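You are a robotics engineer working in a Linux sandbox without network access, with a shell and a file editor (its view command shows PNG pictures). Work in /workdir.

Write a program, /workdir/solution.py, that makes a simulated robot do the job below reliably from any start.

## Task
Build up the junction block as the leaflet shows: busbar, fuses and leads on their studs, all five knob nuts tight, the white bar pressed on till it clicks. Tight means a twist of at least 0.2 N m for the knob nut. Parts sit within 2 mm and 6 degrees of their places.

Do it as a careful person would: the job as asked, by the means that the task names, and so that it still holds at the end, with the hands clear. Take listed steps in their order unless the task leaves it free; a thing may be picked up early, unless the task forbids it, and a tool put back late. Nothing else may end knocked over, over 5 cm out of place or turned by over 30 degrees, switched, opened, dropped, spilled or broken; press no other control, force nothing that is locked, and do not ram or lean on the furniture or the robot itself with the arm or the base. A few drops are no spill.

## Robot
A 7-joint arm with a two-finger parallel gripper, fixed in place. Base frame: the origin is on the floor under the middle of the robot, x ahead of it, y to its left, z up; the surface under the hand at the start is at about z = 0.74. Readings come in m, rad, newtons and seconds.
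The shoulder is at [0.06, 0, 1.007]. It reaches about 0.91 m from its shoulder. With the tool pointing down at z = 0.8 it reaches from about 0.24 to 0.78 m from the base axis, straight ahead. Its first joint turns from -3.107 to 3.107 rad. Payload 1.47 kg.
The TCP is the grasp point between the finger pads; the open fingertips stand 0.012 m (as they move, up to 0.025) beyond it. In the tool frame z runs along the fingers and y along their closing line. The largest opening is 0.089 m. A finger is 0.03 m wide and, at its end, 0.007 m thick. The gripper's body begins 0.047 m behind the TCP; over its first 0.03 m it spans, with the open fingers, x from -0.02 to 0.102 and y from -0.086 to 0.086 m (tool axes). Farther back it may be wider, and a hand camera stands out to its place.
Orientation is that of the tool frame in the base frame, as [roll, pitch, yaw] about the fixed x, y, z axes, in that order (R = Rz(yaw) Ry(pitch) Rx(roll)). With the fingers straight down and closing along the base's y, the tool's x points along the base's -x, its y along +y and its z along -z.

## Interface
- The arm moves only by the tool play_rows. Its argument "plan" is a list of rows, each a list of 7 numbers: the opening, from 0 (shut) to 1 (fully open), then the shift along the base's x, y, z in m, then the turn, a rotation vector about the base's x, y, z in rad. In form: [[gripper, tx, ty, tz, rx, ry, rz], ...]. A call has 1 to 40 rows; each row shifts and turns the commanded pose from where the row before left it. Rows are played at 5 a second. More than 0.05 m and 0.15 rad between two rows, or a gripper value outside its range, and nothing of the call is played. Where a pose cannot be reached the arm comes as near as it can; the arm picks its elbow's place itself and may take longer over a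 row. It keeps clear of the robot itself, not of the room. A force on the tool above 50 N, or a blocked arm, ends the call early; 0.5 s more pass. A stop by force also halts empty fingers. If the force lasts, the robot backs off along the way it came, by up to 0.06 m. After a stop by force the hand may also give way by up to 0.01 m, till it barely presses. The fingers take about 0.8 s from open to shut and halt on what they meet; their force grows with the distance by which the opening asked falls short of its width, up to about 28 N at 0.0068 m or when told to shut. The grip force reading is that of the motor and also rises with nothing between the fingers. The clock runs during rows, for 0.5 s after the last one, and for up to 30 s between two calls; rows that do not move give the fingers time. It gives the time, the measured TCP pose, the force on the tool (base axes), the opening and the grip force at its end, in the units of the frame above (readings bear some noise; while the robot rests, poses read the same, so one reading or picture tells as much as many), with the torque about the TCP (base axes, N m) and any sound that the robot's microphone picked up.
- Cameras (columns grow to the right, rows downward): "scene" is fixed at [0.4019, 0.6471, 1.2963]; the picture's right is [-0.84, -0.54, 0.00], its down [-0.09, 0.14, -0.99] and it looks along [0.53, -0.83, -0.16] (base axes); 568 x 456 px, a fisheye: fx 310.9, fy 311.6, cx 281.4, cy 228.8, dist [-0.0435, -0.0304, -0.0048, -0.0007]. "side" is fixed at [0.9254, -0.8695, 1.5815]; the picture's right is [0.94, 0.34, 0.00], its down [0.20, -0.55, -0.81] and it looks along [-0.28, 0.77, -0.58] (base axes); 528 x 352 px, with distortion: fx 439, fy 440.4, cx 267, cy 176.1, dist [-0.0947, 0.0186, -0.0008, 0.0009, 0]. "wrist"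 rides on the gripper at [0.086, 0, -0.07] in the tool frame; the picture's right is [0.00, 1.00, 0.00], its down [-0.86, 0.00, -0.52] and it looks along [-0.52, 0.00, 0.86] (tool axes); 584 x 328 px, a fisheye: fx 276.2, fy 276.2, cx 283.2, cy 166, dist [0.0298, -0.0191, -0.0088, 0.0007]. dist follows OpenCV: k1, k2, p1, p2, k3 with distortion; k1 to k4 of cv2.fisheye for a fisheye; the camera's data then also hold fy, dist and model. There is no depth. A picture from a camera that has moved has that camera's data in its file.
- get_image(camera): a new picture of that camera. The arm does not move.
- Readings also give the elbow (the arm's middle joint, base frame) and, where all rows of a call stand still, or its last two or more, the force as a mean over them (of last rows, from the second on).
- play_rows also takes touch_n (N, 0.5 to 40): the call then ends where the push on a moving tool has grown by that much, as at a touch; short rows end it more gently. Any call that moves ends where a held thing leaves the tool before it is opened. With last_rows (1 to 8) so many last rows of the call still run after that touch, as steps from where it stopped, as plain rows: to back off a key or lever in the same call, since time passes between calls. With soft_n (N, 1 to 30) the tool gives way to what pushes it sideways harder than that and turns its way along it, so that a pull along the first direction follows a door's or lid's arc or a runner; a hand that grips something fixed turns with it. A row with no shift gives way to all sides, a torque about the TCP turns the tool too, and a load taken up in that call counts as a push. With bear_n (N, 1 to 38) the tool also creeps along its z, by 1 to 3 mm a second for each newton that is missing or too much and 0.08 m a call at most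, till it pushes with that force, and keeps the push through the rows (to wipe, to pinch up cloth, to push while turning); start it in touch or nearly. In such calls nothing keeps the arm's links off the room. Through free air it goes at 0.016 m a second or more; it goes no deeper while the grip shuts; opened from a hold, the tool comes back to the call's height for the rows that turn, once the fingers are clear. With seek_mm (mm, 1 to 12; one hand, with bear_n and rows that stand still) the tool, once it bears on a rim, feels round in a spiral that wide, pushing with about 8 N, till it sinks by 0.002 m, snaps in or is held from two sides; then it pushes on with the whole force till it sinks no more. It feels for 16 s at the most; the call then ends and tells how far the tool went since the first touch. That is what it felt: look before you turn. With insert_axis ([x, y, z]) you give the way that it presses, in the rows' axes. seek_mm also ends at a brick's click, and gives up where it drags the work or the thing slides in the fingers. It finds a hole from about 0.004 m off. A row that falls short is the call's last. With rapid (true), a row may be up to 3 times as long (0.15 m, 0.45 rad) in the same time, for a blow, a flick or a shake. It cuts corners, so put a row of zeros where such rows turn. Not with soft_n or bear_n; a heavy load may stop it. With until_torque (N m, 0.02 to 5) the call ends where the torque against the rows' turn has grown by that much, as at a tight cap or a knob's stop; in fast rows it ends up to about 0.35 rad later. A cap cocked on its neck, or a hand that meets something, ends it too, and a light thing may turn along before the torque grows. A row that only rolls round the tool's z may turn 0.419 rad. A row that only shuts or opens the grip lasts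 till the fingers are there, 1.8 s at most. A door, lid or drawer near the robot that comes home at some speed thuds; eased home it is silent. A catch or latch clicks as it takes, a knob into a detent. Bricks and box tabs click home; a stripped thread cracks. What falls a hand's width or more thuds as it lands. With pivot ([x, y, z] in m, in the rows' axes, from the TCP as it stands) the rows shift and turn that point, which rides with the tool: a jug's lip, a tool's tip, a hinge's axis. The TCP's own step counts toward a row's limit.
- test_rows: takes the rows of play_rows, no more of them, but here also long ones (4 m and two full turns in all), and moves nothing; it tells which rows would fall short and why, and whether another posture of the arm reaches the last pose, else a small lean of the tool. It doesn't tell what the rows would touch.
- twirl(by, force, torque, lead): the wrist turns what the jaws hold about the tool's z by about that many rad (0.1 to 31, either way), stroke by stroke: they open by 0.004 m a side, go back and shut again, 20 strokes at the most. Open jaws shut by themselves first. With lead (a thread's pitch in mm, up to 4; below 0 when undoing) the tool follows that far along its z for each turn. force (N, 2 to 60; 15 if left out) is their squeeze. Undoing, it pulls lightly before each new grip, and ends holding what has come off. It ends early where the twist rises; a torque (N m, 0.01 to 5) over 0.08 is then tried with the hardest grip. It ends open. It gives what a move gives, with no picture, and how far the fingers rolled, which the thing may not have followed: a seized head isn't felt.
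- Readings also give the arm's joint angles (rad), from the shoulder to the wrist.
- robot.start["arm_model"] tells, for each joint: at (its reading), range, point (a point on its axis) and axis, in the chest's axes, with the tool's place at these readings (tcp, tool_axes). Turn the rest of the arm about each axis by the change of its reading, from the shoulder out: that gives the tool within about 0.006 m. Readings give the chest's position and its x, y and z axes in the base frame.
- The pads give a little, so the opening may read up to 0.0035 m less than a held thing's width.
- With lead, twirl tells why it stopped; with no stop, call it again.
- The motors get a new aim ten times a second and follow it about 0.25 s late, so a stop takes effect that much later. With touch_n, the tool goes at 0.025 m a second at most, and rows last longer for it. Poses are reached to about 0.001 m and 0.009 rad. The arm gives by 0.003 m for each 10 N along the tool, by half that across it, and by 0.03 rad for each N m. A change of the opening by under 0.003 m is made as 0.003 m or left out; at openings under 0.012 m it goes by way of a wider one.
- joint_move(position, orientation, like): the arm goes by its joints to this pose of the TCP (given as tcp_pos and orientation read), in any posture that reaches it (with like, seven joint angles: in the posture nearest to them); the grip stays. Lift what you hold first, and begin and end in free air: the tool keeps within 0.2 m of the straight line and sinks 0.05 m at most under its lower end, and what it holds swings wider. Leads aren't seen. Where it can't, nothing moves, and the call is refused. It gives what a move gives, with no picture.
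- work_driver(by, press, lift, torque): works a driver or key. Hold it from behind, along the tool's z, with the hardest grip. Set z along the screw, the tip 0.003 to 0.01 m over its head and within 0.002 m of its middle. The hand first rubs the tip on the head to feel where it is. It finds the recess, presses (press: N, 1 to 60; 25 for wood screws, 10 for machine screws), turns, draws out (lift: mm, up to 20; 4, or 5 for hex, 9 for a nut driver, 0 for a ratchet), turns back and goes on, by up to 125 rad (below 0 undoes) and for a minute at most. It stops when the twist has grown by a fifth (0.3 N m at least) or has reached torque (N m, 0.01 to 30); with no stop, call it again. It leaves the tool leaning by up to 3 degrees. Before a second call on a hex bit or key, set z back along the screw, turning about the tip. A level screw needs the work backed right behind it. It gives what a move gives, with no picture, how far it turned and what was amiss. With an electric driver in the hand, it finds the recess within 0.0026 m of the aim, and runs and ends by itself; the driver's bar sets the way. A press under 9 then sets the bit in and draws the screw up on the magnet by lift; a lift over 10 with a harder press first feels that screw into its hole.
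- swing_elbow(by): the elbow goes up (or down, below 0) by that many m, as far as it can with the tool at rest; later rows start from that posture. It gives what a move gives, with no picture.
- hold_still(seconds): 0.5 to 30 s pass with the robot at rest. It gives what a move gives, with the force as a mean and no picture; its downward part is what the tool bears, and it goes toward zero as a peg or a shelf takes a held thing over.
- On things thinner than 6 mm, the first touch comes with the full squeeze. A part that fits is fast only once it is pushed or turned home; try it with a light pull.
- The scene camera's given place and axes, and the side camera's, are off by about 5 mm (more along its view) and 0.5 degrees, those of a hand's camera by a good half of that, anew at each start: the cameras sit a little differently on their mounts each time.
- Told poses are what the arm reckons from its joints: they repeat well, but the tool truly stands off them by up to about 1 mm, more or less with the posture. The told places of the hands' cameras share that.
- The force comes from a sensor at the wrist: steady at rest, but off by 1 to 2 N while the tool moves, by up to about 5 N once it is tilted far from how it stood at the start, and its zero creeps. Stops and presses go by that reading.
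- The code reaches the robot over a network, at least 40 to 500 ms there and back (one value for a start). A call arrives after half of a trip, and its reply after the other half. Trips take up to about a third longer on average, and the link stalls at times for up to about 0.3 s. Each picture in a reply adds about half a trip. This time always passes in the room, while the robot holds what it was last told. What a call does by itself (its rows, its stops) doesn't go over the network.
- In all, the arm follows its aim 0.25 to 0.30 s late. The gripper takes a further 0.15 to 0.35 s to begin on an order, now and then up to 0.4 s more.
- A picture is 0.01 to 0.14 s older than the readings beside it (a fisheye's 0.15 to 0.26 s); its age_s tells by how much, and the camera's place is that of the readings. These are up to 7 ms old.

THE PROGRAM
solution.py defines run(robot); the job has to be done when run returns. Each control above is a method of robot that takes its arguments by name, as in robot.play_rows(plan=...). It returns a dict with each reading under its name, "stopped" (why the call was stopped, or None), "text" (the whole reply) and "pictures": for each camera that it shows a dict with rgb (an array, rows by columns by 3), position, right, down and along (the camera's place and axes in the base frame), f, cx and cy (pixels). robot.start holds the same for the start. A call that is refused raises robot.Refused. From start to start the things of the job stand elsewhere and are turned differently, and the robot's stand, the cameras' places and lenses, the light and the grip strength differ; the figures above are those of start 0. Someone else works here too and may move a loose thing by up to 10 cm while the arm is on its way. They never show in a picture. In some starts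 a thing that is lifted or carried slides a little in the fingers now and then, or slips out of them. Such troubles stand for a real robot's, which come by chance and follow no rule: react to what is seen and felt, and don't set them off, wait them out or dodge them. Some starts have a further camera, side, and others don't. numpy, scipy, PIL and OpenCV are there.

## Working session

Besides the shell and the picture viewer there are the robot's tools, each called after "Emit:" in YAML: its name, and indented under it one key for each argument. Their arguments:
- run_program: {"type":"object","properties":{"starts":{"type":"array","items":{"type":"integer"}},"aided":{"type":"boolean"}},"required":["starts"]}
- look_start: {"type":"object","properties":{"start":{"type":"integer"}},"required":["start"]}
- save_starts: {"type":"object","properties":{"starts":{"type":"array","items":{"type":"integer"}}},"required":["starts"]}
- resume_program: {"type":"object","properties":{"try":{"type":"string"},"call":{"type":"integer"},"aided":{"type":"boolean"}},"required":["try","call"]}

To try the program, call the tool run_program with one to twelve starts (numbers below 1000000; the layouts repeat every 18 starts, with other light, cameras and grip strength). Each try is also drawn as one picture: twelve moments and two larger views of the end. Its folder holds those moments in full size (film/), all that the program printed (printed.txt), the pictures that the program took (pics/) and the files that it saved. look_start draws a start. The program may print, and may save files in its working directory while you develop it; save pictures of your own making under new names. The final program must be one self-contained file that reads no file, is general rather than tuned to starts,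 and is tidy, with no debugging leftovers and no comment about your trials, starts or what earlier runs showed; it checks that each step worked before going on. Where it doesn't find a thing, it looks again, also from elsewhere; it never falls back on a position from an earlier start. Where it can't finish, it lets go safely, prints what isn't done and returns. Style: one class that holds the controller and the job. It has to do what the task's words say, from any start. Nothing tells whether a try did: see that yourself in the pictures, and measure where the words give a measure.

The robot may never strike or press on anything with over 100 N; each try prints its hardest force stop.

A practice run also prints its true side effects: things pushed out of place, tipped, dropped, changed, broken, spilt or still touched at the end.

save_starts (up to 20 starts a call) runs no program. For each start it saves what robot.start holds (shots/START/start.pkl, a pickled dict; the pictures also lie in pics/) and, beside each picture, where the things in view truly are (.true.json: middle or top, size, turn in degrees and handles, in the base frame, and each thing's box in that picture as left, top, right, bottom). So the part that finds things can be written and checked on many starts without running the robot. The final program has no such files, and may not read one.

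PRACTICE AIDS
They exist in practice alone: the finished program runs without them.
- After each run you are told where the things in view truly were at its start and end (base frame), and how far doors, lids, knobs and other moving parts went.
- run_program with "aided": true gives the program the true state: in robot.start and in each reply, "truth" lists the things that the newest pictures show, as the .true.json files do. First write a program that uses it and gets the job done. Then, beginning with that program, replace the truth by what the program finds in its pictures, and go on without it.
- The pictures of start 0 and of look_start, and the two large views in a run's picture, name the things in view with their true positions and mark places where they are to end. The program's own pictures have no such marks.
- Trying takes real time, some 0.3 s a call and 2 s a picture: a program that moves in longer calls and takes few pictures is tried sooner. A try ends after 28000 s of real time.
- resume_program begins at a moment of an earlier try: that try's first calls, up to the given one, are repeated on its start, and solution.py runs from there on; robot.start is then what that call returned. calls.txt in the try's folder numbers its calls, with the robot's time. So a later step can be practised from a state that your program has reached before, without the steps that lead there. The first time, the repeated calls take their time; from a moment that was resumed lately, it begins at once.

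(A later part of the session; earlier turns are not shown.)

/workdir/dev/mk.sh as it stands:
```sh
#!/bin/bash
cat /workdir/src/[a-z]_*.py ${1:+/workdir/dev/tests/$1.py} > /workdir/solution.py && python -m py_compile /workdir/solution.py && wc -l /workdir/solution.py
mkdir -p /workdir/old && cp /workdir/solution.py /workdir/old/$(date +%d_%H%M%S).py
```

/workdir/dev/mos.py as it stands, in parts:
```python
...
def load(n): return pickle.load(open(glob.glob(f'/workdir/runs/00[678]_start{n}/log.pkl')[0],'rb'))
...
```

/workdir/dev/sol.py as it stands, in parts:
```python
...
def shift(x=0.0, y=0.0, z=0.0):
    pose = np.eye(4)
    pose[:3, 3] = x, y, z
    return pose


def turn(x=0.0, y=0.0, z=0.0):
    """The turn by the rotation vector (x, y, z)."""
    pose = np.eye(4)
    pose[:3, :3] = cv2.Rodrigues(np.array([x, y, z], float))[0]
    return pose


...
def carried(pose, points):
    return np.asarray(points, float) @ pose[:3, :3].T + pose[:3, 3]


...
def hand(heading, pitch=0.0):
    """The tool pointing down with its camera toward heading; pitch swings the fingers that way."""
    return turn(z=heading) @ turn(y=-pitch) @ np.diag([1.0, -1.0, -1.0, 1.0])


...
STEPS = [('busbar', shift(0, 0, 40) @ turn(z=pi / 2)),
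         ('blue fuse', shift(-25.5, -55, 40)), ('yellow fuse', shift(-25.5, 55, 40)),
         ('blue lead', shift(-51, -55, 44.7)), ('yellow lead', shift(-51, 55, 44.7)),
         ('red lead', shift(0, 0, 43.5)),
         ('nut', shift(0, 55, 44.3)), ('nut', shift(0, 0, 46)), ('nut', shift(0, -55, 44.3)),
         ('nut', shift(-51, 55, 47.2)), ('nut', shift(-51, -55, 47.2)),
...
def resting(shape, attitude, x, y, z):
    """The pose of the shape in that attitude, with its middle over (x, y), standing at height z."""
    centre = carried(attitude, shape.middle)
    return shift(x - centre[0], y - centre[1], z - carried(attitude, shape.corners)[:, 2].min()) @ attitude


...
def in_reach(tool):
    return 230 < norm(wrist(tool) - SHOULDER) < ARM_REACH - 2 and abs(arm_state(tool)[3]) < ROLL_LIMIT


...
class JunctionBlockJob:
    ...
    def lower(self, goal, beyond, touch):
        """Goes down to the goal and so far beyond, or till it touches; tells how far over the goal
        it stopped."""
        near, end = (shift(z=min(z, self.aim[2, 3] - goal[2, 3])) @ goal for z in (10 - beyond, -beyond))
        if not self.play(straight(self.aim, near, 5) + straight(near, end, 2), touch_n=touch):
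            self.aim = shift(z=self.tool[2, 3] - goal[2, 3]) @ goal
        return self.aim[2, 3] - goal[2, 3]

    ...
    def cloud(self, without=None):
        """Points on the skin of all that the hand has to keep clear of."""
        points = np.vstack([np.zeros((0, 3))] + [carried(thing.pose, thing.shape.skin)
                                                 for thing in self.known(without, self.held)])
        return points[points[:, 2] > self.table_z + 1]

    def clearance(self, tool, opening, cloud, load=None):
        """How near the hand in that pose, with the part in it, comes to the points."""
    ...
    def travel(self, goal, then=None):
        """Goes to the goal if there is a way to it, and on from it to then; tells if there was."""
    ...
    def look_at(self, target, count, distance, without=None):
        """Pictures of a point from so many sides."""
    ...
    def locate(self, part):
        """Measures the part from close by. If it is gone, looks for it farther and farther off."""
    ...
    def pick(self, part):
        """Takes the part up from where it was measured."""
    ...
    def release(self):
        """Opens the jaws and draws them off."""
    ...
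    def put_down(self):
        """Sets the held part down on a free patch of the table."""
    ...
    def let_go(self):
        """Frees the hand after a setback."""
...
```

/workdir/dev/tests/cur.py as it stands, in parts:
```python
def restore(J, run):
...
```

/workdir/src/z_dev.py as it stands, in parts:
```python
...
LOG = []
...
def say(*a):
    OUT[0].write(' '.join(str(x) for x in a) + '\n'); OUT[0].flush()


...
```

Emit:
run_program:
  starts: [58,62,49,50,51,52,53,55]
  aided: true

```text
start 58: the program ran to its end; ended at 1328 s after 590 calls; force stops 0; side effects: none; picture: runs/032_start58/film.png
truly, at the start (base frame, m): copper busbar middle [0.367, -0.551, 0.759], turned -135.0 degrees; yellow strip fuse middle [0.236, -0.355, 0.747], turned 112.0 degrees; blue strip fuse middle [0.319, -0.28, 0.747], turned 53.0 degrees; red battery lead middle [0.608, -0.158, 0.746], turned -129.0 degrees; yellow battery lead middle [0.718, -0.119, 0.746], turned 66.0 degrees; blue battery lead middle [0.765, 0.022, 0.746], turned -111.0 degrees; knob nut middle [0.65, -0.467, 0.754], turned -134.0 degrees; knob nut middle [0.547, -0.503, 0.754], turned -158.0 degrees; knob nut middle [0.274, -0.67, 0.754], turned -169.0 degrees; knob nut middle [0.318, -0.372, 0.754], turned -141.0 degrees; knob nut middle [0.48, -0.519, 0.754], turned -79.0 degrees; white clamp bar middle [0.815, -0.258, 0.747], turned -130.0 degrees; green strip fuse middle [0.262, -0.445, 0.747], turned -135.0 degrees; nut board middle [0.348, -0.532, 0.749], turned -135.0 degrees
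truly, at the end (base frame, m): copper busbar middle [0.598, -0.385, 0.781], turned -135.0 degrees; yellow strip fuse middle [0.619, -0.328, 0.787], turned 45.0 degrees; blue strip fuse middle [0.54, -0.407, 0.787], turned 45.0 degrees; red battery lead middle [0.536, -0.323, 0.789], turned -135.0 degrees; yellow battery lead middle [0.556, -0.266, 0.791], turned -135.0 degrees; blue battery lead middle [0.478, -0.344, 0.791], turned -135.0 degrees; knob nut middle [0.523, -0.389, 0.801], turned -112.0 degrees; knob nut middle [0.637, -0.347, 0.798], turned -98.0 degrees; knob nut middle [0.601, -0.311, 0.801], turned 7.0 degrees; knob nut middle [0.559, -0.425, 0.798], turned 24.0 degrees; knob nut middle [0.598, -0.386, 0.8], turned 75.0 degrees; white clamp bar middle [0.502, -0.29, 0.806], turned -135.0 degrees; green strip fuse middle [0.262, -0.445, 0.747], turned -135.0 degrees; nut board middle [0.348, -0.532, 0.749], turned -135.0 degrees; leaflet middle [0.73, -0.561, 0.873], turned -141.0 degrees
The junction block is built up.

start 62: the program ran to its end; ended at 1450 s after 665 calls; force stops 0; side effects: none; picture: runs/032_start62/film.png
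truly, at the start (base frame, m): copper busbar middle [0.405, -0.444, 0.759], turned -141.0 degrees; yellow strip fuse middle [0.261, -0.586, 0.747], turned -35.0 degrees; blue strip fuse middle [0.497, -0.522, 0.747], turned 146.0 degrees; red battery lead middle [0.78, 0.139, 0.746], turned 74.0 degrees; yellow battery lead middle [0.616, 0.027, 0.746], turned -174.0 degrees; blue battery lead middle [0.727, -0.083, 0.746], turned 65.0 degrees; knob nut middle [0.682, -0.185, 0.762], turned -106.0 degrees; knob nut middle [0.229, -0.422, 0.754], turned 165.0 degrees; knob nut middle [0.506, -0.09, 0.754], turned 93.0 degrees; knob nut middle [0.473, -0.346, 0.757], turned 12.0 degrees; knob nut middle [0.695, -0.343, 0.754], turned -119.0 degrees; white clamp bar middle [0.785, -0.219, 0.747], turned -117.0 degrees; green strip fuse middle [0.297, -0.339, 0.747], turned -135.0 degrees
truly, at the end (base frame, m): copper busbar middle [0.633, -0.28, 0.781], turned -135.0 degrees; yellow strip fuse middle [0.654, -0.223, 0.787], turned -135.0 degrees; blue strip fuse middle [0.576, -0.301, 0.787], turned -135.0 degrees; red battery lead middle [0.571, -0.216, 0.789], turned -135.0 degrees; yellow battery lead middle [0.592, -0.16, 0.791], turned -135.0 degrees; blue battery lead middle [0.514, -0.238, 0.791], turned -135.0 degrees; knob nut middle [0.594, -0.318, 0.798], turned 71.0 degrees; knob nut middle [0.636, -0.205, 0.801], turned -68.0 degrees; knob nut middle [0.672, -0.241, 0.798], turned 75.0 degrees; knob nut middle [0.558, -0.282, 0.801], turned -126.0 degrees; knob nut middle [0.633, -0.279, 0.8], turned -44.0 degrees; white clamp bar middle [0.537, -0.184, 0.806], turned -135.0 degrees; nut board middle [0.388, -0.423, 0.749], turned -141.0 degrees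; green strip fuse middle [0.297, -0.339, 0.747], turned -135.0 degrees; leaflet middle [0.77, -0.464, 0.873], turned -138.0 degrees
nut: a move ended early (stopped in row 10: the held thing left the tool; the commanded pose is now the measured one)
The junction block is built up.

start 49: the program ran to its end; ended at 1208 s after 593 calls; force stops 0; side effects: none; picture: runs/032_start49/film.png
truly, at the start (base frame, m): copper busbar middle [0.438, -0.409, 0.759], turned -135.0 degrees; yellow strip fuse middle [0.561, -0.329, 0.747], turned 48.0 degrees; blue strip fuse middle [0.374, -0.26, 0.747], turned -69.0 degrees; red battery lead middle [0.888, -0.032, 0.746], turned -117.0 degrees; yellow battery lead middle [0.721, -0.044, 0.746], turned 153.0 degrees; blue battery lead middle [0.692, 0.106, 0.746], turned 68.0 degrees; knob nut middle [0.645, -0.373, 0.754], turned 53.0 degrees; knob nut middle [0.336, -0.543, 0.754], turned 125.0 degrees; knob nut middle [0.498, -0.469, 0.754], turned 104.0 degrees; knob nut middle [0.364, -0.313, 0.756], turned -83.0 degrees; knob nut middle [0.423, -0.17, 0.754], turned 70.0 degrees; white clamp bar middle [0.56, -0.001, 0.747], turned 86.0 degrees
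truly, at the end (base frame, m): copper busbar middle [0.669, -0.244, 0.781], turned -135.0 degrees; yellow strip fuse middle [0.69, -0.187, 0.787], turned 45.0 degrees; blue strip fuse middle [0.612, -0.265, 0.787], turned -135.0 degrees; red battery lead middle [0.606, -0.182, 0.789], turned -135.0 degrees; yellow battery lead middle [0.628, -0.125, 0.791], turned -135.0 degrees; blue battery lead middle [0.55, -0.202, 0.791], turned -135.0 degrees; knob nut middle [0.707, -0.205, 0.798], turned -95.0 degrees; knob nut middle [0.672, -0.169, 0.801], turned 9.0 degrees; knob nut middle [0.63, -0.283, 0.798], turned 156.0 degrees; knob nut middle [0.594, -0.247, 0.801], turned 104.0 degrees; knob nut middle [0.669, -0.244, 0.8], turned 108.0 degrees; white clamp bar middle [0.573, -0.148, 0.806], turned -135.0 degrees; green strip fuse middle [0.332, -0.304, 0.747], turned -136.0 degrees; nut board middle [0.419, -0.391, 0.749], turned -135.0 degrees; leaflet middle [0.846, -0.365, 0.873], turned -135.0 degrees
nut: the jaws did not close on it
The junction block is built up.

start 50: the program ran to its end; ended at 1170 s after 559 calls; force stops 0; side effects: none; picture: runs/032_start50/film.png
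truly, at the start (base frame, m): copper busbar middle [0.511, -0.028, 0.759], turned -95.0 degrees; yellow strip fuse middle [0.601, 0.08, 0.747], turned -151.0 degrees; blue strip fuse middle [0.411, -0.201, 0.747], turned -149.0 degrees; red battery lead middle [0.456, 0.48, 0.746], turned -89.0 degrees; yellow battery lead middle [0.393, 0.391, 0.746], turned -93.0 degrees; blue battery lead middle [0.601, 0.546, 0.746], turned -73.0 degrees; knob nut middle [0.703, 0.006, 0.754], turned 44.0 degrees; knob nut middle [0.643, 0.312, 0.754], turned 70.0 degrees; knob nut middle [0.626, 0.188, 0.754], turned 62.0 degrees; knob nut middle [0.361, -0.116, 0.754], turned -154.0 degrees; knob nut middle [0.497, 0.072, 0.762], turned 151.0 degrees; white clamp bar middle [0.369, 0.653, 0.747], turned 10.0 degrees
truly, at the end (base frame, m): copper busbar middle [0.545, 0.25, 0.781], turned 90.0 degrees; yellow strip fuse middle [0.52, 0.305, 0.787], turned -90.0 degrees; blue strip fuse middle [0.519, 0.195, 0.787], turned -90.0 degrees; red battery lead middle [0.457, 0.25, 0.789], turned -90.0 degrees; yellow battery lead middle [0.431, 0.305, 0.791], turned -90.0 degrees; blue battery lead middle [0.432, 0.195, 0.791], turned -90.0 degrees; knob nut middle [0.495, 0.305, 0.801], turned -47.0 degrees; knob nut middle [0.545, 0.25, 0.8], turned 137.0 degrees; knob nut middle [0.545, 0.305, 0.798], turned -83.0 degrees; knob nut middle [0.495, 0.195, 0.801], turned 39.0 degrees; knob nut middle [0.545, 0.195, 0.798], turned -48.0 degrees; white clamp bar middle [0.41, 0.25, 0.806], turned 90.0 degrees; green strip fuse middle [0.35, -0.03, 0.747], turned -90.0 degrees; nut board middle [0.485, -0.025, 0.749], turned -95.0 degrees; leaflet middle [0.802, 0.263, 0.873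], turned -90.0 degrees
busbar: a move ended early (stopped in row 5: the held thing left the tool; the commanded pose is now the measured one)
The junction block is built up.

start 51: the program ran to its end; ended at 1224 s after 530 calls; force stops 0; side effects: none; picture: runs/032_start51/film.png
truly, at the start (base frame, m): copper busbar middle [0.385, -0.523, 0.759], turned -137.0 degrees; yellow strip fuse middle [0.188, -0.543, 0.747], turned -93.0 degrees; blue strip fuse middle [0.325, -0.385, 0.747], turned 75.0 degrees; red battery lead middle [0.441, -0.158, 0.746], turned -57.0 degrees; yellow battery lead middle [0.693, -0.21, 0.746], turned 152.0 degrees; blue battery lead middle [0.719, 0.037, 0.746], turned -74.0 degrees; knob nut middle [0.623, -0.506, 0.754], turned 24.0 degrees; knob nut middle [0.298, -0.514, 0.762], turned 22.0 degrees; knob nut middle [0.505, -0.54, 0.754], turned -93.0 degrees; knob nut middle [0.53, -0.463, 0.762], turned 116.0 degrees; knob nut middle [0.385, -0.333, 0.754], turned -92.0 degrees; white clamp bar middle [0.806, -0.274, 0.747], turned -9.0 degrees
truly, at the end (base frame, m): copper busbar middle [0.598, -0.385, 0.781], turned 45.0 degrees; yellow strip fuse middle [0.619, -0.329, 0.787], turned 45.0 degrees; blue strip fuse middle [0.541, -0.406, 0.787], turned 45.0 degrees; red battery lead middle [0.535, -0.322, 0.789], turned -135.0 degrees; yellow battery lead middle [0.557, -0.266, 0.791], turned -135.0 degrees; blue battery lead middle [0.478, -0.343, 0.791], turned -135.0 degrees; knob nut middle [0.601, -0.311, 0.801], turned -165.0 degrees; knob nut middle [0.523, -0.389, 0.801], turned -130.0 degrees; knob nut middle [0.637, -0.347, 0.798], turned 126.0 degrees; knob nut middle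 [0.559, -0.424, 0.798], turned -78.0 degrees; knob nut middle [0.598, -0.386, 0.8], turned 146.0 degrees; white clamp bar middle [0.502, -0.29, 0.806], turned 45.0 degrees; nut board middle [0.367, -0.504, 0.749], turned -137.0 degrees; green strip fuse middle [0.262, -0.445, 0.747], turned -135.0 degrees; leaflet middle [0.71, -0.619, 0.873], turned -133.0 degrees
The junction block is built up.

start 52: the program ran to its end; ended at 1154 s after 630 calls; force stops 0; side effects: none; picture: runs/032_start52/film.png
truly, at the start (base frame, m): copper busbar middle [0.655, 0.175, 0.759], turned -52.0 degrees; yellow strip fuse middle [0.393, 0.177, 0.747], turned 128.0 degrees; blue strip fuse middle [0.333, 0.261, 0.747], turned -179.0 degrees; red battery lead middle [0.19, 0.509, 0.746], turned 141.0 degrees; yellow battery lead middle [0.309, 0.662, 0.746], turned 5.0 degrees; blue battery lead middle [0.152, 0.68, 0.746], turned 150.0 degrees; knob nut middle [0.685, 0.261, 0.754], turned 91.0 degrees; knob nut middle [0.574, 0.027, 0.754], turned 155.0 degrees; knob nut middle [0.578, 0.361, 0.762], turned 121.0 degrees; knob nut middle [0.554, 0.475, 0.754], turned 163.0 degrees; knob nut middle [0.633, 0.404, 0.754], turned 129.0 degrees; white clamp bar middle [0.229, 0.406, 0.747], turned -105.0 degrees; green strip fuse middle [0.552, 0.085, 0.747], turned -45.0 degrees; nut board middle [0.634, 0.159, 0.749], turned -52.0 degrees
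truly, at the end (base frame, m): copper busbar middle [0.492, 0.421, 0.781], turned 135.0 degrees; yellow strip fuse middle [0.435, 0.443, 0.787], turned 135.0 degrees; blue strip fuse middle [0.513, 0.365, 0.787], turned 135.0 degrees; red battery lead middle [0.429, 0.359, 0.789], turned -45.0 degrees; yellow battery lead middle [0.372, 0.38, 0.791], turned -44.0 degrees; blue battery lead middle [0.45, 0.302, 0.791], turned -45.0 degrees; knob nut middle [0.53, 0.382, 0.798], turned -120.0 degrees; knob nut middle [0.417, 0.424, 0.801], turned -31.0 degrees; knob nut middle [0.495, 0.346, 0.801], turned -171.0 degrees; knob nut middle [0.453, 0.46, 0.798], turned 7.0 degrees; knob nut middle [0.492, 0.421, 0.8], turned 164.0 degrees; white clamp bar middle [0.396, 0.325, 0.806], turned 135.0 degrees; green strip fuse middle [0.552, 0.085, 0.747], turned -45.0 degrees; nut board middle [0.634, 0.159, 0.749], turned -52.0 degrees; leaflet middle [0.673, 0.58, 0.873], turned -51.0 degrees
yellow lead: a move ended early (stopped in row 5: the held thing left the tool; the commanded pose is now the measured one)
nut: it was not found
The junction block is built up.

start 53: the program ran to its end; ended at 1025 s after 538 calls; force stops 0; side effects: none; picture: runs/032_start53/film.png
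truly, at the start (base frame, m): copper busbar middle [0.394, -0.402, 0.759], turned -136.0 degrees; yellow strip fuse middle [0.381, -0.087, 0.747], turned -32.0 degrees; blue strip fuse middle [0.294, -0.248, 0.747], turned -164.0 degrees; red battery lead middle [0.846, 0.165, 0.746], turned 40.0 degrees; yellow battery lead middle [0.657, -0.02, 0.746], turned 160.0 degrees; blue battery lead middle [0.473, -0.029, 0.746], turned -102.0 degrees; knob nut middle [0.272, -0.484, 0.754], turned -170.0 degrees; knob nut middle [0.213, -0.436, 0.754], turned -21.0 degrees; knob nut middle [0.371, -0.267, 0.754], turned 33.0 degrees; knob nut middle [0.608, -0.338, 0.754], turned 77.0 degrees; knob nut middle [0.532, -0.37, 0.754], turned -12.0 degrees; white clamp bar middle [0.827, -0.077, 0.747], turned 5.0 degrees; green strip fuse middle [0.262, -0.304, 0.747], turned -135.0 degrees; nut board middle [0.376, -0.383, 0.749], turned -136.0 degrees
truly, at the end (base frame, m): copper busbar middle [0.598, -0.244, 0.781], turned -135.0 degrees; yellow strip fuse middle [0.619, -0.188, 0.787], turned 45.0 degrees; blue strip fuse middle [0.54, -0.265, 0.787], turned -135.0 degrees; red battery lead middle [0.535, -0.182, 0.789], turned -135.0 degrees; yellow battery lead middle [0.557, -0.124, 0.791], turned -135.0 degrees; blue battery lead middle [0.479, -0.203, 0.791], turned -135.0 degrees; knob nut middle [0.601, -0.169, 0.801], turned -10.0 degrees; knob nut middle [0.523, -0.247, 0.801], turned 125.0 degrees; knob nut middle [0.559, -0.283, 0.798], turned 177.0 degrees; knob nut middle [0.637, -0.205, 0.798], turned -75.0 degrees; knob nut middle [0.598, -0.244, 0.8], turned 142.0 degrees; white clamp bar middle [0.502, -0.148, 0.806], turned 45.0 degrees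; nut board middle [0.376, -0.383, 0.749], turned -136.0 degrees; green strip fuse middle [0.262, -0.304, 0.747], turned -135.0 degrees; leaflet middle [0.808, -0.39, 0.873], turned -131.0 degrees
The junction block is built up.

start 55: the program ran to its end; ended at 1075 s after 514 calls; force stops 0; side effects: none; picture: runs/032_start55/film.png
truly, at the start (base frame, m): copper busbar middle [0.345, -0.449, 0.759], turned -133.0 degrees; yellow strip fuse middle [0.378, -0.115, 0.747], turned 156.0 degrees; blue strip fuse middle [0.144, -0.429, 0.747], turned -85.0 degrees; red battery lead middle [0.839, -0.022, 0.746], turned -102.0 degrees; yellow battery lead middle [0.579, -0.04, 0.746], turned -152.0 degrees; blue battery lead middle [0.65, 0.091, 0.746], turned 69.0 degrees; knob nut middle [0.468, -0.445, 0.754], turned -177.0 degrees; knob nut middle [0.349, -0.268, 0.754], turned -134.0 degrees; knob nut middle [0.195, -0.27, 0.754], turned 169.0 degrees; knob nut middle [0.615, -0.331, 0.754], turned 172.0 degrees; knob nut middle [0.301, -0.19, 0.754], turned -67.0 degrees; white clamp bar middle [0.717, -0.195, 0.747], turned 71.0 degrees
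truly, at the end (base frame, m): copper busbar middle [0.563, -0.279, 0.781], turned -135.0 degrees; yellow strip fuse middle [0.584, -0.223, 0.787], turned -135.0 degrees; blue strip fuse middle [0.505, -0.301, 0.787], turned 45.0 degrees; red battery lead middle [0.5, -0.217, 0.789], turned -135.0 degrees; yellow battery lead middle [0.521, -0.16, 0.791], turned -135.0 degrees; blue battery lead middle [0.443, -0.237, 0.791], turned -135.0 degrees; knob nut middle [0.562, -0.279, 0.8], turned -94.0 degrees; knob nut middle [0.524, -0.318, 0.798], turned -32.0 degrees; knob nut middle [0.488, -0.282, 0.801], turned 2.0 degrees; knob nut middle [0.601, -0.241, 0.798], turned 37.0 degrees; knob nut middle [0.565, -0.205, 0.801], turned 165.0 degrees; white clamp bar middle [0.467, -0.184, 0.806], turned -135.0 degrees; green strip fuse middle [0.226, -0.339, 0.747], turned -135.0 degrees; nut board middle [0.326, -0.431, 0.749], turned -133.0 degrees; leaflet middle [0.752, -0.438, 0.873], turned -143.0 degrees
The junction block is built up.
```

```bash
cd /workdir/runs; for n in 62 49 50 52; do echo == $n; grep -v -E "test_rows|reference|stroke|inspect|twirl|seated|start " 032_start$n/trace.txt | grep -B4 -A6 -E "PRINT (nut|bus|yel)" | cut -c1-200; done; grep -h "tilt 1[0-9][0-9]$" 032_start{62,49}/trace.txt | cut -c1-200
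```

```text
== 62
#438 t=1001 identify nut at [ 229.8 -422.2  753.7] yaw 0 tilt 0.0 list -0 sup 0.48 right 0.93 news 0.87 [(0, 2.33), (70, 1.74), (90, 1.69)] TRUE [-0.8  0.2  0.3] tilt 0
#441 t=1003 hover [0.08 0.11 0.  ] sup 0.47 right 0.92 cost 0.0 state [ -1.19 455.12 780.5   -0.31   0.     0.  ] q7 0.129
#444 t=1009 gripped short 0.0 F=[-0.1  0.6  0.4] Tz=0.00 w=26.9 
#448 t=1015 !! play_rows stopped in row 10: the held thing left the tool; the commanded pose is now the measured one [] [0.3586, -0.4035, 0.8453] 0.0
#448 PRINT nut: a move ended early (stopped in row 10: the held thing left the tool; the commanded pose is now the measured one)
#456 t=1027 identify nut none [] 
#462 t=1035 identify nut at [ 253.1 -344.6  752. ] yaw -68 tilt 70.5 list -0 sup 0.38 right 0.93 news 0.88 [(70, 2.27), (89, 1.9), (0, 1.46)] TRUE [-0.1  0.6  0. ] tilt 71
#465 t=1039 hover [ 0.72 -0.42  0.  ] sup 0.39 right 0.96 cost 4.1 state [ -1.06 405.3  773.85  -0.12   0.02   0.2 ] q7 0.017
#468 t=1045 gripped short 0.0 F=[-0.2  0.5  0.6] Tz=-0.01 w=26.4 
#473 t=1057 down short 0.1 F=[-0.2 -0.2  0.8] Tz=-0.07 w=26.4 [ -1.12 419.18 772.1   -1.54  -1.03  -0.03]
#481 t=1070 identify nut at [ 227.2 -385.2  753.8] yaw 0 tilt 0.0 list 0 sup 0.42 right 0.93 news 0.88 [(0, 2.3), (89, 1.73), (70, 1.72)] TRUE [-0.2  0.2  0.2] tilt 0
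== 49
#297 t=545 thread short 7.4 block [-0.16  0.  ] sup 0.37 off [-0.33 -0.4   7.4 ] F=[ 0.3 -0.1 -0.1] Tz=0.03 w=26.8
#340 t=658 identify nut at [ 497.8 -468.7  753.3] yaw 0 tilt 0.0 list -0 sup 0.39 right 0.92 news 0.86 [(0, 2.3), (70, 1.81), (89, 1.72)] TRUE [ 0.2 -0.3  0.7] tilt 0
#343 t=661 hover [ 0.26 -0.23  0.  ] sup 0.41 right 0.93 cost 0.0 state [ -0.82 641.32 780.    -1.24   0.     0.  ] q7 0.993
#346 t=666 gripped short 0.0 F=[-0.   0.4  0.2] Tz=0.01 w=0.0 
#346 PRINT nut: the jaws did not close on it
#354 t=677 identify nut none [] 
#360 t=684 identify nut at [ 548.8 -429.3  753.3] yaw 0 tilt 0.0 list -0 sup 0.41 right 0.94 news 0.90 [(0, 2.3), (90, 1.74), (70, 1.72)] TRUE [0.2 0.3 0.7] tilt 0
#363 t=688 hover [-0.1  -0.06  0.  ] sup 0.49 right 0.93 cost 0.0 state [ -0.72 650.53 780.     1.33   0.     0.  ] q7 -1.36
#366 t=693 gripped short 0.0 F=[-0.   0.2 -0.1] Tz=0.01 w=26.8 
#373 t=701 thread short 7.6 block [-0.    0.11] sup 0.42 off [-0.4  -0.48  7.6 ] F=[-0.2 -0.2  0.4] Tz=0.01 w=26.8
#416 t=816 identify nut at [ 336.5 -541.7  753.3] yaw -0 tilt 0.0 list -0 sup 0.43 right 0.92 news 0.86 [(0, 2.29), (89, 1.69), (70, 1.69)] TRUE [-0.5 -1.3  0.7] tilt 0
== 50
#45 t=90 identify busbar at [511.  -26.7 759.1] yaw 85 tilt 0.0 list -0 sup 0.76 right 0.84 news 0.71 [(0, 2.6)] TRUE [-0.  -1.3 -0.1] tilt 0
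#48 t=93 hover [-0.33  0.13  0.  ] sup 0.83 right 0.84 cost 0.2 state [ -0.06 451.79 779.6    1.55   0.     0.  ] q7 -1.459
#51 t=98 gripped short 0.0 F=[-0.8 -0.1 -0.1] Tz=-0.01 w=20.0 
#53 t=100 !! play_rows stopped in row 5: the held thing left the tool; the commanded pose is now the measured one [] [0.5102, -0.0266, 0.8148] 0.0
#53 PRINT busbar: a move ended early (stopped in row 5: the held thing left the tool; the commanded pose is now the measured one)
#61 t=111 identify busbar at [510.3 -26.5 759.1] yaw 87 tilt 0.0 list -0 sup 0.74 right 0.83 news 0.72 [(0, 2.57)] TRUE [ 0.7 -0.5 -0.1] tilt 0
#64 t=117 hover [ 0.33 -0.11 -0.  ] sup 0.86 right 0.84 cost 0.5 state [ -0.06 451.07 779.6   -1.56   0.     0.  ] q7 1.578
#67 t=122 gripped short 0.0 F=[-0.3  0.4  0.1] Tz=-0.01 w=20.0 
#74 t=134 thread short -1.0 block [-0.19  0.05] sup 0.43 off [ 0.   -0.14 -1.  ] F=[-0.7 -0.3  0.2] Tz=0.00 w=20.0
#83 t=148 identify blue fuse at [ 410.1 -199.6  746.4] yaw 122 tilt 0.0 list -0 sup 0.63 right 0.84 news 0.80 [(0, 2.47), (179, 1.89), (89, 1.75)] TRUE [ 0.9 -1.4  0.6] tilt 0
#86 t=151 hover [0.39 0.05 0.  ] sup 0.66 right 0.78 cost 0.1 state [ -0.52 403.03 769.1   -0.5    0.     0.  ] q7 0.515
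== 52
#173 t=285 identify yellow lead at [309.1 662.8 746.5] yaw 95 tilt 0.1 list 0 sup 0.54 right 0.84 news 0.77 [(0, 2.38), (179, 2.21), (119, 2.21)] TRUE [-0.1 -0.8 -0.5] tilt 0
#176 t=292 hover [-0.39 -0.1  -0.  ] sup 0.76 right 0.84 cost 1.2 state [  1.21 702.81 766.18   0.45   0.     0.  ] q7 -0.351
#179 t=297 gripped short 0.0 F=[-0.   0.6  0.4] Tz=0.02 w=12.7 
#181 t=298 !! play_rows stopped in row 5: the held thing left the tool; the commanded pose is now the measured one [] [0.3094, 0.6565, 0.8016] 0.0
#181 PRINT yellow lead: a move ended early (stopped in row 5: the held thing left the tool; the commanded pose is now the measured one)
#189 t=309 identify yellow lead at [308.2 665.6 746.5] yaw 103 tilt 0.1 list 0 sup 0.57 right 0.85 news 0.79 [(0, 2.44), (119, 2.26), (179, 2.25)] TRUE [ 0.8 -0.6 -0.5] tilt 0
#192 t=316 hover [ 0.17 -0.18  0.  ] sup 0.75 right 0.85 cost 1.3 state [  1.21 705.51 766.18   0.59   0.     0.  ] q7 -0.485
#195 t=321 gripped short 0.0 F=[-0.3  0.3  0.4] Tz=0.02 w=12.7 
#200 t=329 down short -0.0 F=[0.  0.2 0.5] Tz=0.03 w=12.7 [  1.12 614.88 766.4    0.25  -0.     0.  ]
#208 t=340 identify yellow lead at [331.1 559.  746.5] yaw 78 tilt 0.1 list -0 sup 0.63 right 0.86 news 0.78 [(0, 2.49), (119, 2.32), (179, 2.3)] TRUE [-0.1  0.  -0.5] tilt 0
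#211 t=347 hover [-0.21 -0.68  0.  ] sup 0.71 right 0.79 cost 0.3 state [  1.13 639.81 766.21   0.24   0.     0.  ] q7 -0.115
--
#424 t=794 hover [-0.31 -0.54  0.  ] sup 0.39 right 0.91 cost 0.0 state [  0.06 514.17 780.5   -0.21   0.     0.  ] q7 0.173
#427 t=799 gripped short 0.0 F=[-0.2  0.7  0.5] Tz=0.02 w=26.5 
#434 t=811 thread short 8.8 block [0.23 0.23] sup 0.48 off [-0.76 -0.22  8.81] F=[-0.3  0.9  0.5] Tz=0.02 w=26.5
#473 t=891 !! play_rows stopped in row 11: the torque grew by the amount asked; the commanded pose is now the measured one [] [0.4162, 0.4244, 0.8302] 0.0272
#518 PRINT nut: it was not found
#526 t=967 identify nut at [577.1 363.1 764.7] yaw 0 tilt 0.0 list 0 sup 0.39 right 0.92 news 0.60 [(0, 2.23), (50, 2.06), (24, 2.02)] TRUE [ 0.9 -2.1 -2.7] tilt 0
#529 t=972 hover [-0.65 -0.69 -0.  ] sup 0.60 right 0.91 cost 0.3 state [  0.61 631.89 791.5    2.16   0.     0.  ] q7 -2.005
#532 t=977 gripped short 0.0 F=[0.2 1.  0.3] Tz=0.02 w=26.7 
#537 t=986 down short 2.6 F=[0.5 1.1 0.1] Tz=0.02 w=26.7 [  0.36 438.99 783.9    1.    -0.     0.  ]
#545 t=996 identify nut at [470.7 152.1 753.8] yaw 0 tilt 0.0 list -0 sup 0.43 right 0.91 news 0.83 [(0, 2.27), (70, 1.76), (89, 1.71)] TRUE [ 0.3 -0.1  0.2] tilt 0
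#548 t=998 hover [-0.28  0.55  0.  ] sup 0.43 right 0.91 cost 0.0 state [  0.35 437.98 780.5   -0.18   0.     0.  ] q7 0.187
#542 t=1204 identify nut at [ 473.4 -346.7  758. ] yaw 44 tilt 157.5 list 179 sup 0.50 right 0.88 news 0.84 [(157, 2.24), (70, 1.57), (179, 1.54)] TRUE [-0.4  0.7 -1. ] tilt 158
#549 t=1217 reference [-0.6 -0.0 -0.0 | [-0. -0.  0.]] 0.19  w=15.6 TRUE [-0.5 -0.5  4.9] tilt 177
#467 t=955 identify nut at [ 364.3 -313.2  756.8] yaw 23 tilt 162.5 list 179 sup 0.47 right 0.94 news 0.92 [(162, 2.27), (179, 1.74), (70, 1.53)] TRUE [-0.3  0.2 -0.8] tilt 165
#474 t=970 reference [0.7 -0.2 0.0 | [ 0.  0. -0.]] 0.32  w=16.0 TRUE [ 0.2 -0.5  0.9] tilt 165
```

```bash
cd /workdir/dev; grep -E "identify nut|seated red" ../runs/032_start55/trace.txt | head -3 | cut -c1-120; cat > tests/onblock.txt <<'E'
def script(J):
    S = pickle.load(open('/workdir/runs/032_start55/log.pkl', 'rb'))
    restore(J, '032_start55')
    starts = [(468, -445), (349, -268), (195, -270), (615, -331), (301, -190)]
    nuts = [t for t in J.things if t.name == 'nut']
    for t, (x, y) in zip(nuts, starts): t.pose, t.done = shift(x, y, J.table_z), False
    bar = next(t for t in J.things if t.name == 'bar')
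    bar.pose, bar.done = resting(bar.shape, turn(z=np.radians(161)), 717, -195, J.table_z), False
    J.to_do = STEPS[6:]
    for part, (x, y, z, pitch) in zip(nuts, [(-100, 27, 24, 0), (-35, -27, 34, 0), (-100, -27, 50, 0.9), (-25, 27, 60, 0.9)]):
        try:
            J.locate(part); J.pick(part)
            for heading in (0, pi, pi / 2, -pi / 2):
                tool = J.block.pose @ resting(part.shape, hand(heading, pitch) @ part.grip, x, y, z) @ inv(part.grip)
                if in_reach(tool) and J.clearance(tool, 34, J.cloud()) > 1 and J.travel(shift(z=55) @ tool, tool):
                    say('lower', J.lower(tool, 0, 3)); J.release(); break
            else:
                say('no way'); J.put_down()
        except RuntimeError as e:
            say('ERR', e); J.let_go()
    say('VIEWS', len(LOG))
    J.look_at(carried(J.block.pose, (-60, 0, 40)), 4, 210, J.block)
    say('WIDE', len(LOG))
    J.look_at(carried(J.block.pose, (-60, 0, 40)), 3, 320, J.block)
    say('END', len(LOG))
E
cat tests/common.txt tests/onblock.txt > tests/cur.py; ./mk.sh cur
```

```text
#193 t=324 seated red lead [0.4 1.2 -0.0 | [ 0.  0. -0.]] sup 0.73 right 0.81
#199 t=332 identify nut at [ 613.3 -331.2  751.3] yaw 0 tilt 0.0 list -0 sup 0.40 right 0.88 news 0.81 [(0, 2.25), (90, 
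#250 t=467 identify nut at [ 466.9 -444.6  751.3] yaw -0 tilt 0.0 list -0 sup 0.41 right 0.92 news 0.86 [(0, 2.29), (89,
1626 /workdir/solution.py
```

```bash
cd /workdir && ls && ls dev dev/tests src && wc -l src/*.py && tail -1 runs/032_start55/trace.txt | cut -c1-600; cat dev/mk.sh
```

```text
__pycache__
dev
old
pics
runs
shots
solution.py
src
start0
v
dev:
aim.py
base.py
bench.py
cal.py
cal2.py
col.py
e1.py
e2.py
e3.py
ed.py
exp_seek.py
fing.py
fit.py
ins.py
leaf.py
lib.py
m3.py
m4.py
mk.sh
mock.py
mock2.py
mos.py
q.py
q2.py
reach.py
sheet.py
sol.py
t1.py
t10.py
t2.py
t20.py
t3.py
t4.py
t5.py
t6.py
t7.py
t8.py
t9.py
tests
v1.py

dev/tests:
bar.txt
common.txt
cur.py
env.py
onblock.txt
right.py
right2.py
roll.txt
tip.py

src:
a_geometry.py
b_vision.py
c_job.py
z_dev.py
  260 src/a_geometry.py
  246 src/b_vision.py
  975 src/c_job.py
   93 src/z_dev.py
 1574 total
cpu 78.676824078 table 737.6 mount [-0.1 1.0 -2.1 | [-0.2  0.1  0.3]] block [560.8 -279.6 737.6 | [ -0.   0. -45.]]
#!/bin/bash
cat /workdir/src/[a-z]_*.py ${1:+/workdir/dev/tests/$1.py} > /workdir/solution.py && python -m py_compile /workdir/solution.py && wc -l /workdir/solution.py
mkdir -p /workdir/old && cp /workdir/solution.py /workdir/old/$(date +%d_%H%M%S).py
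```

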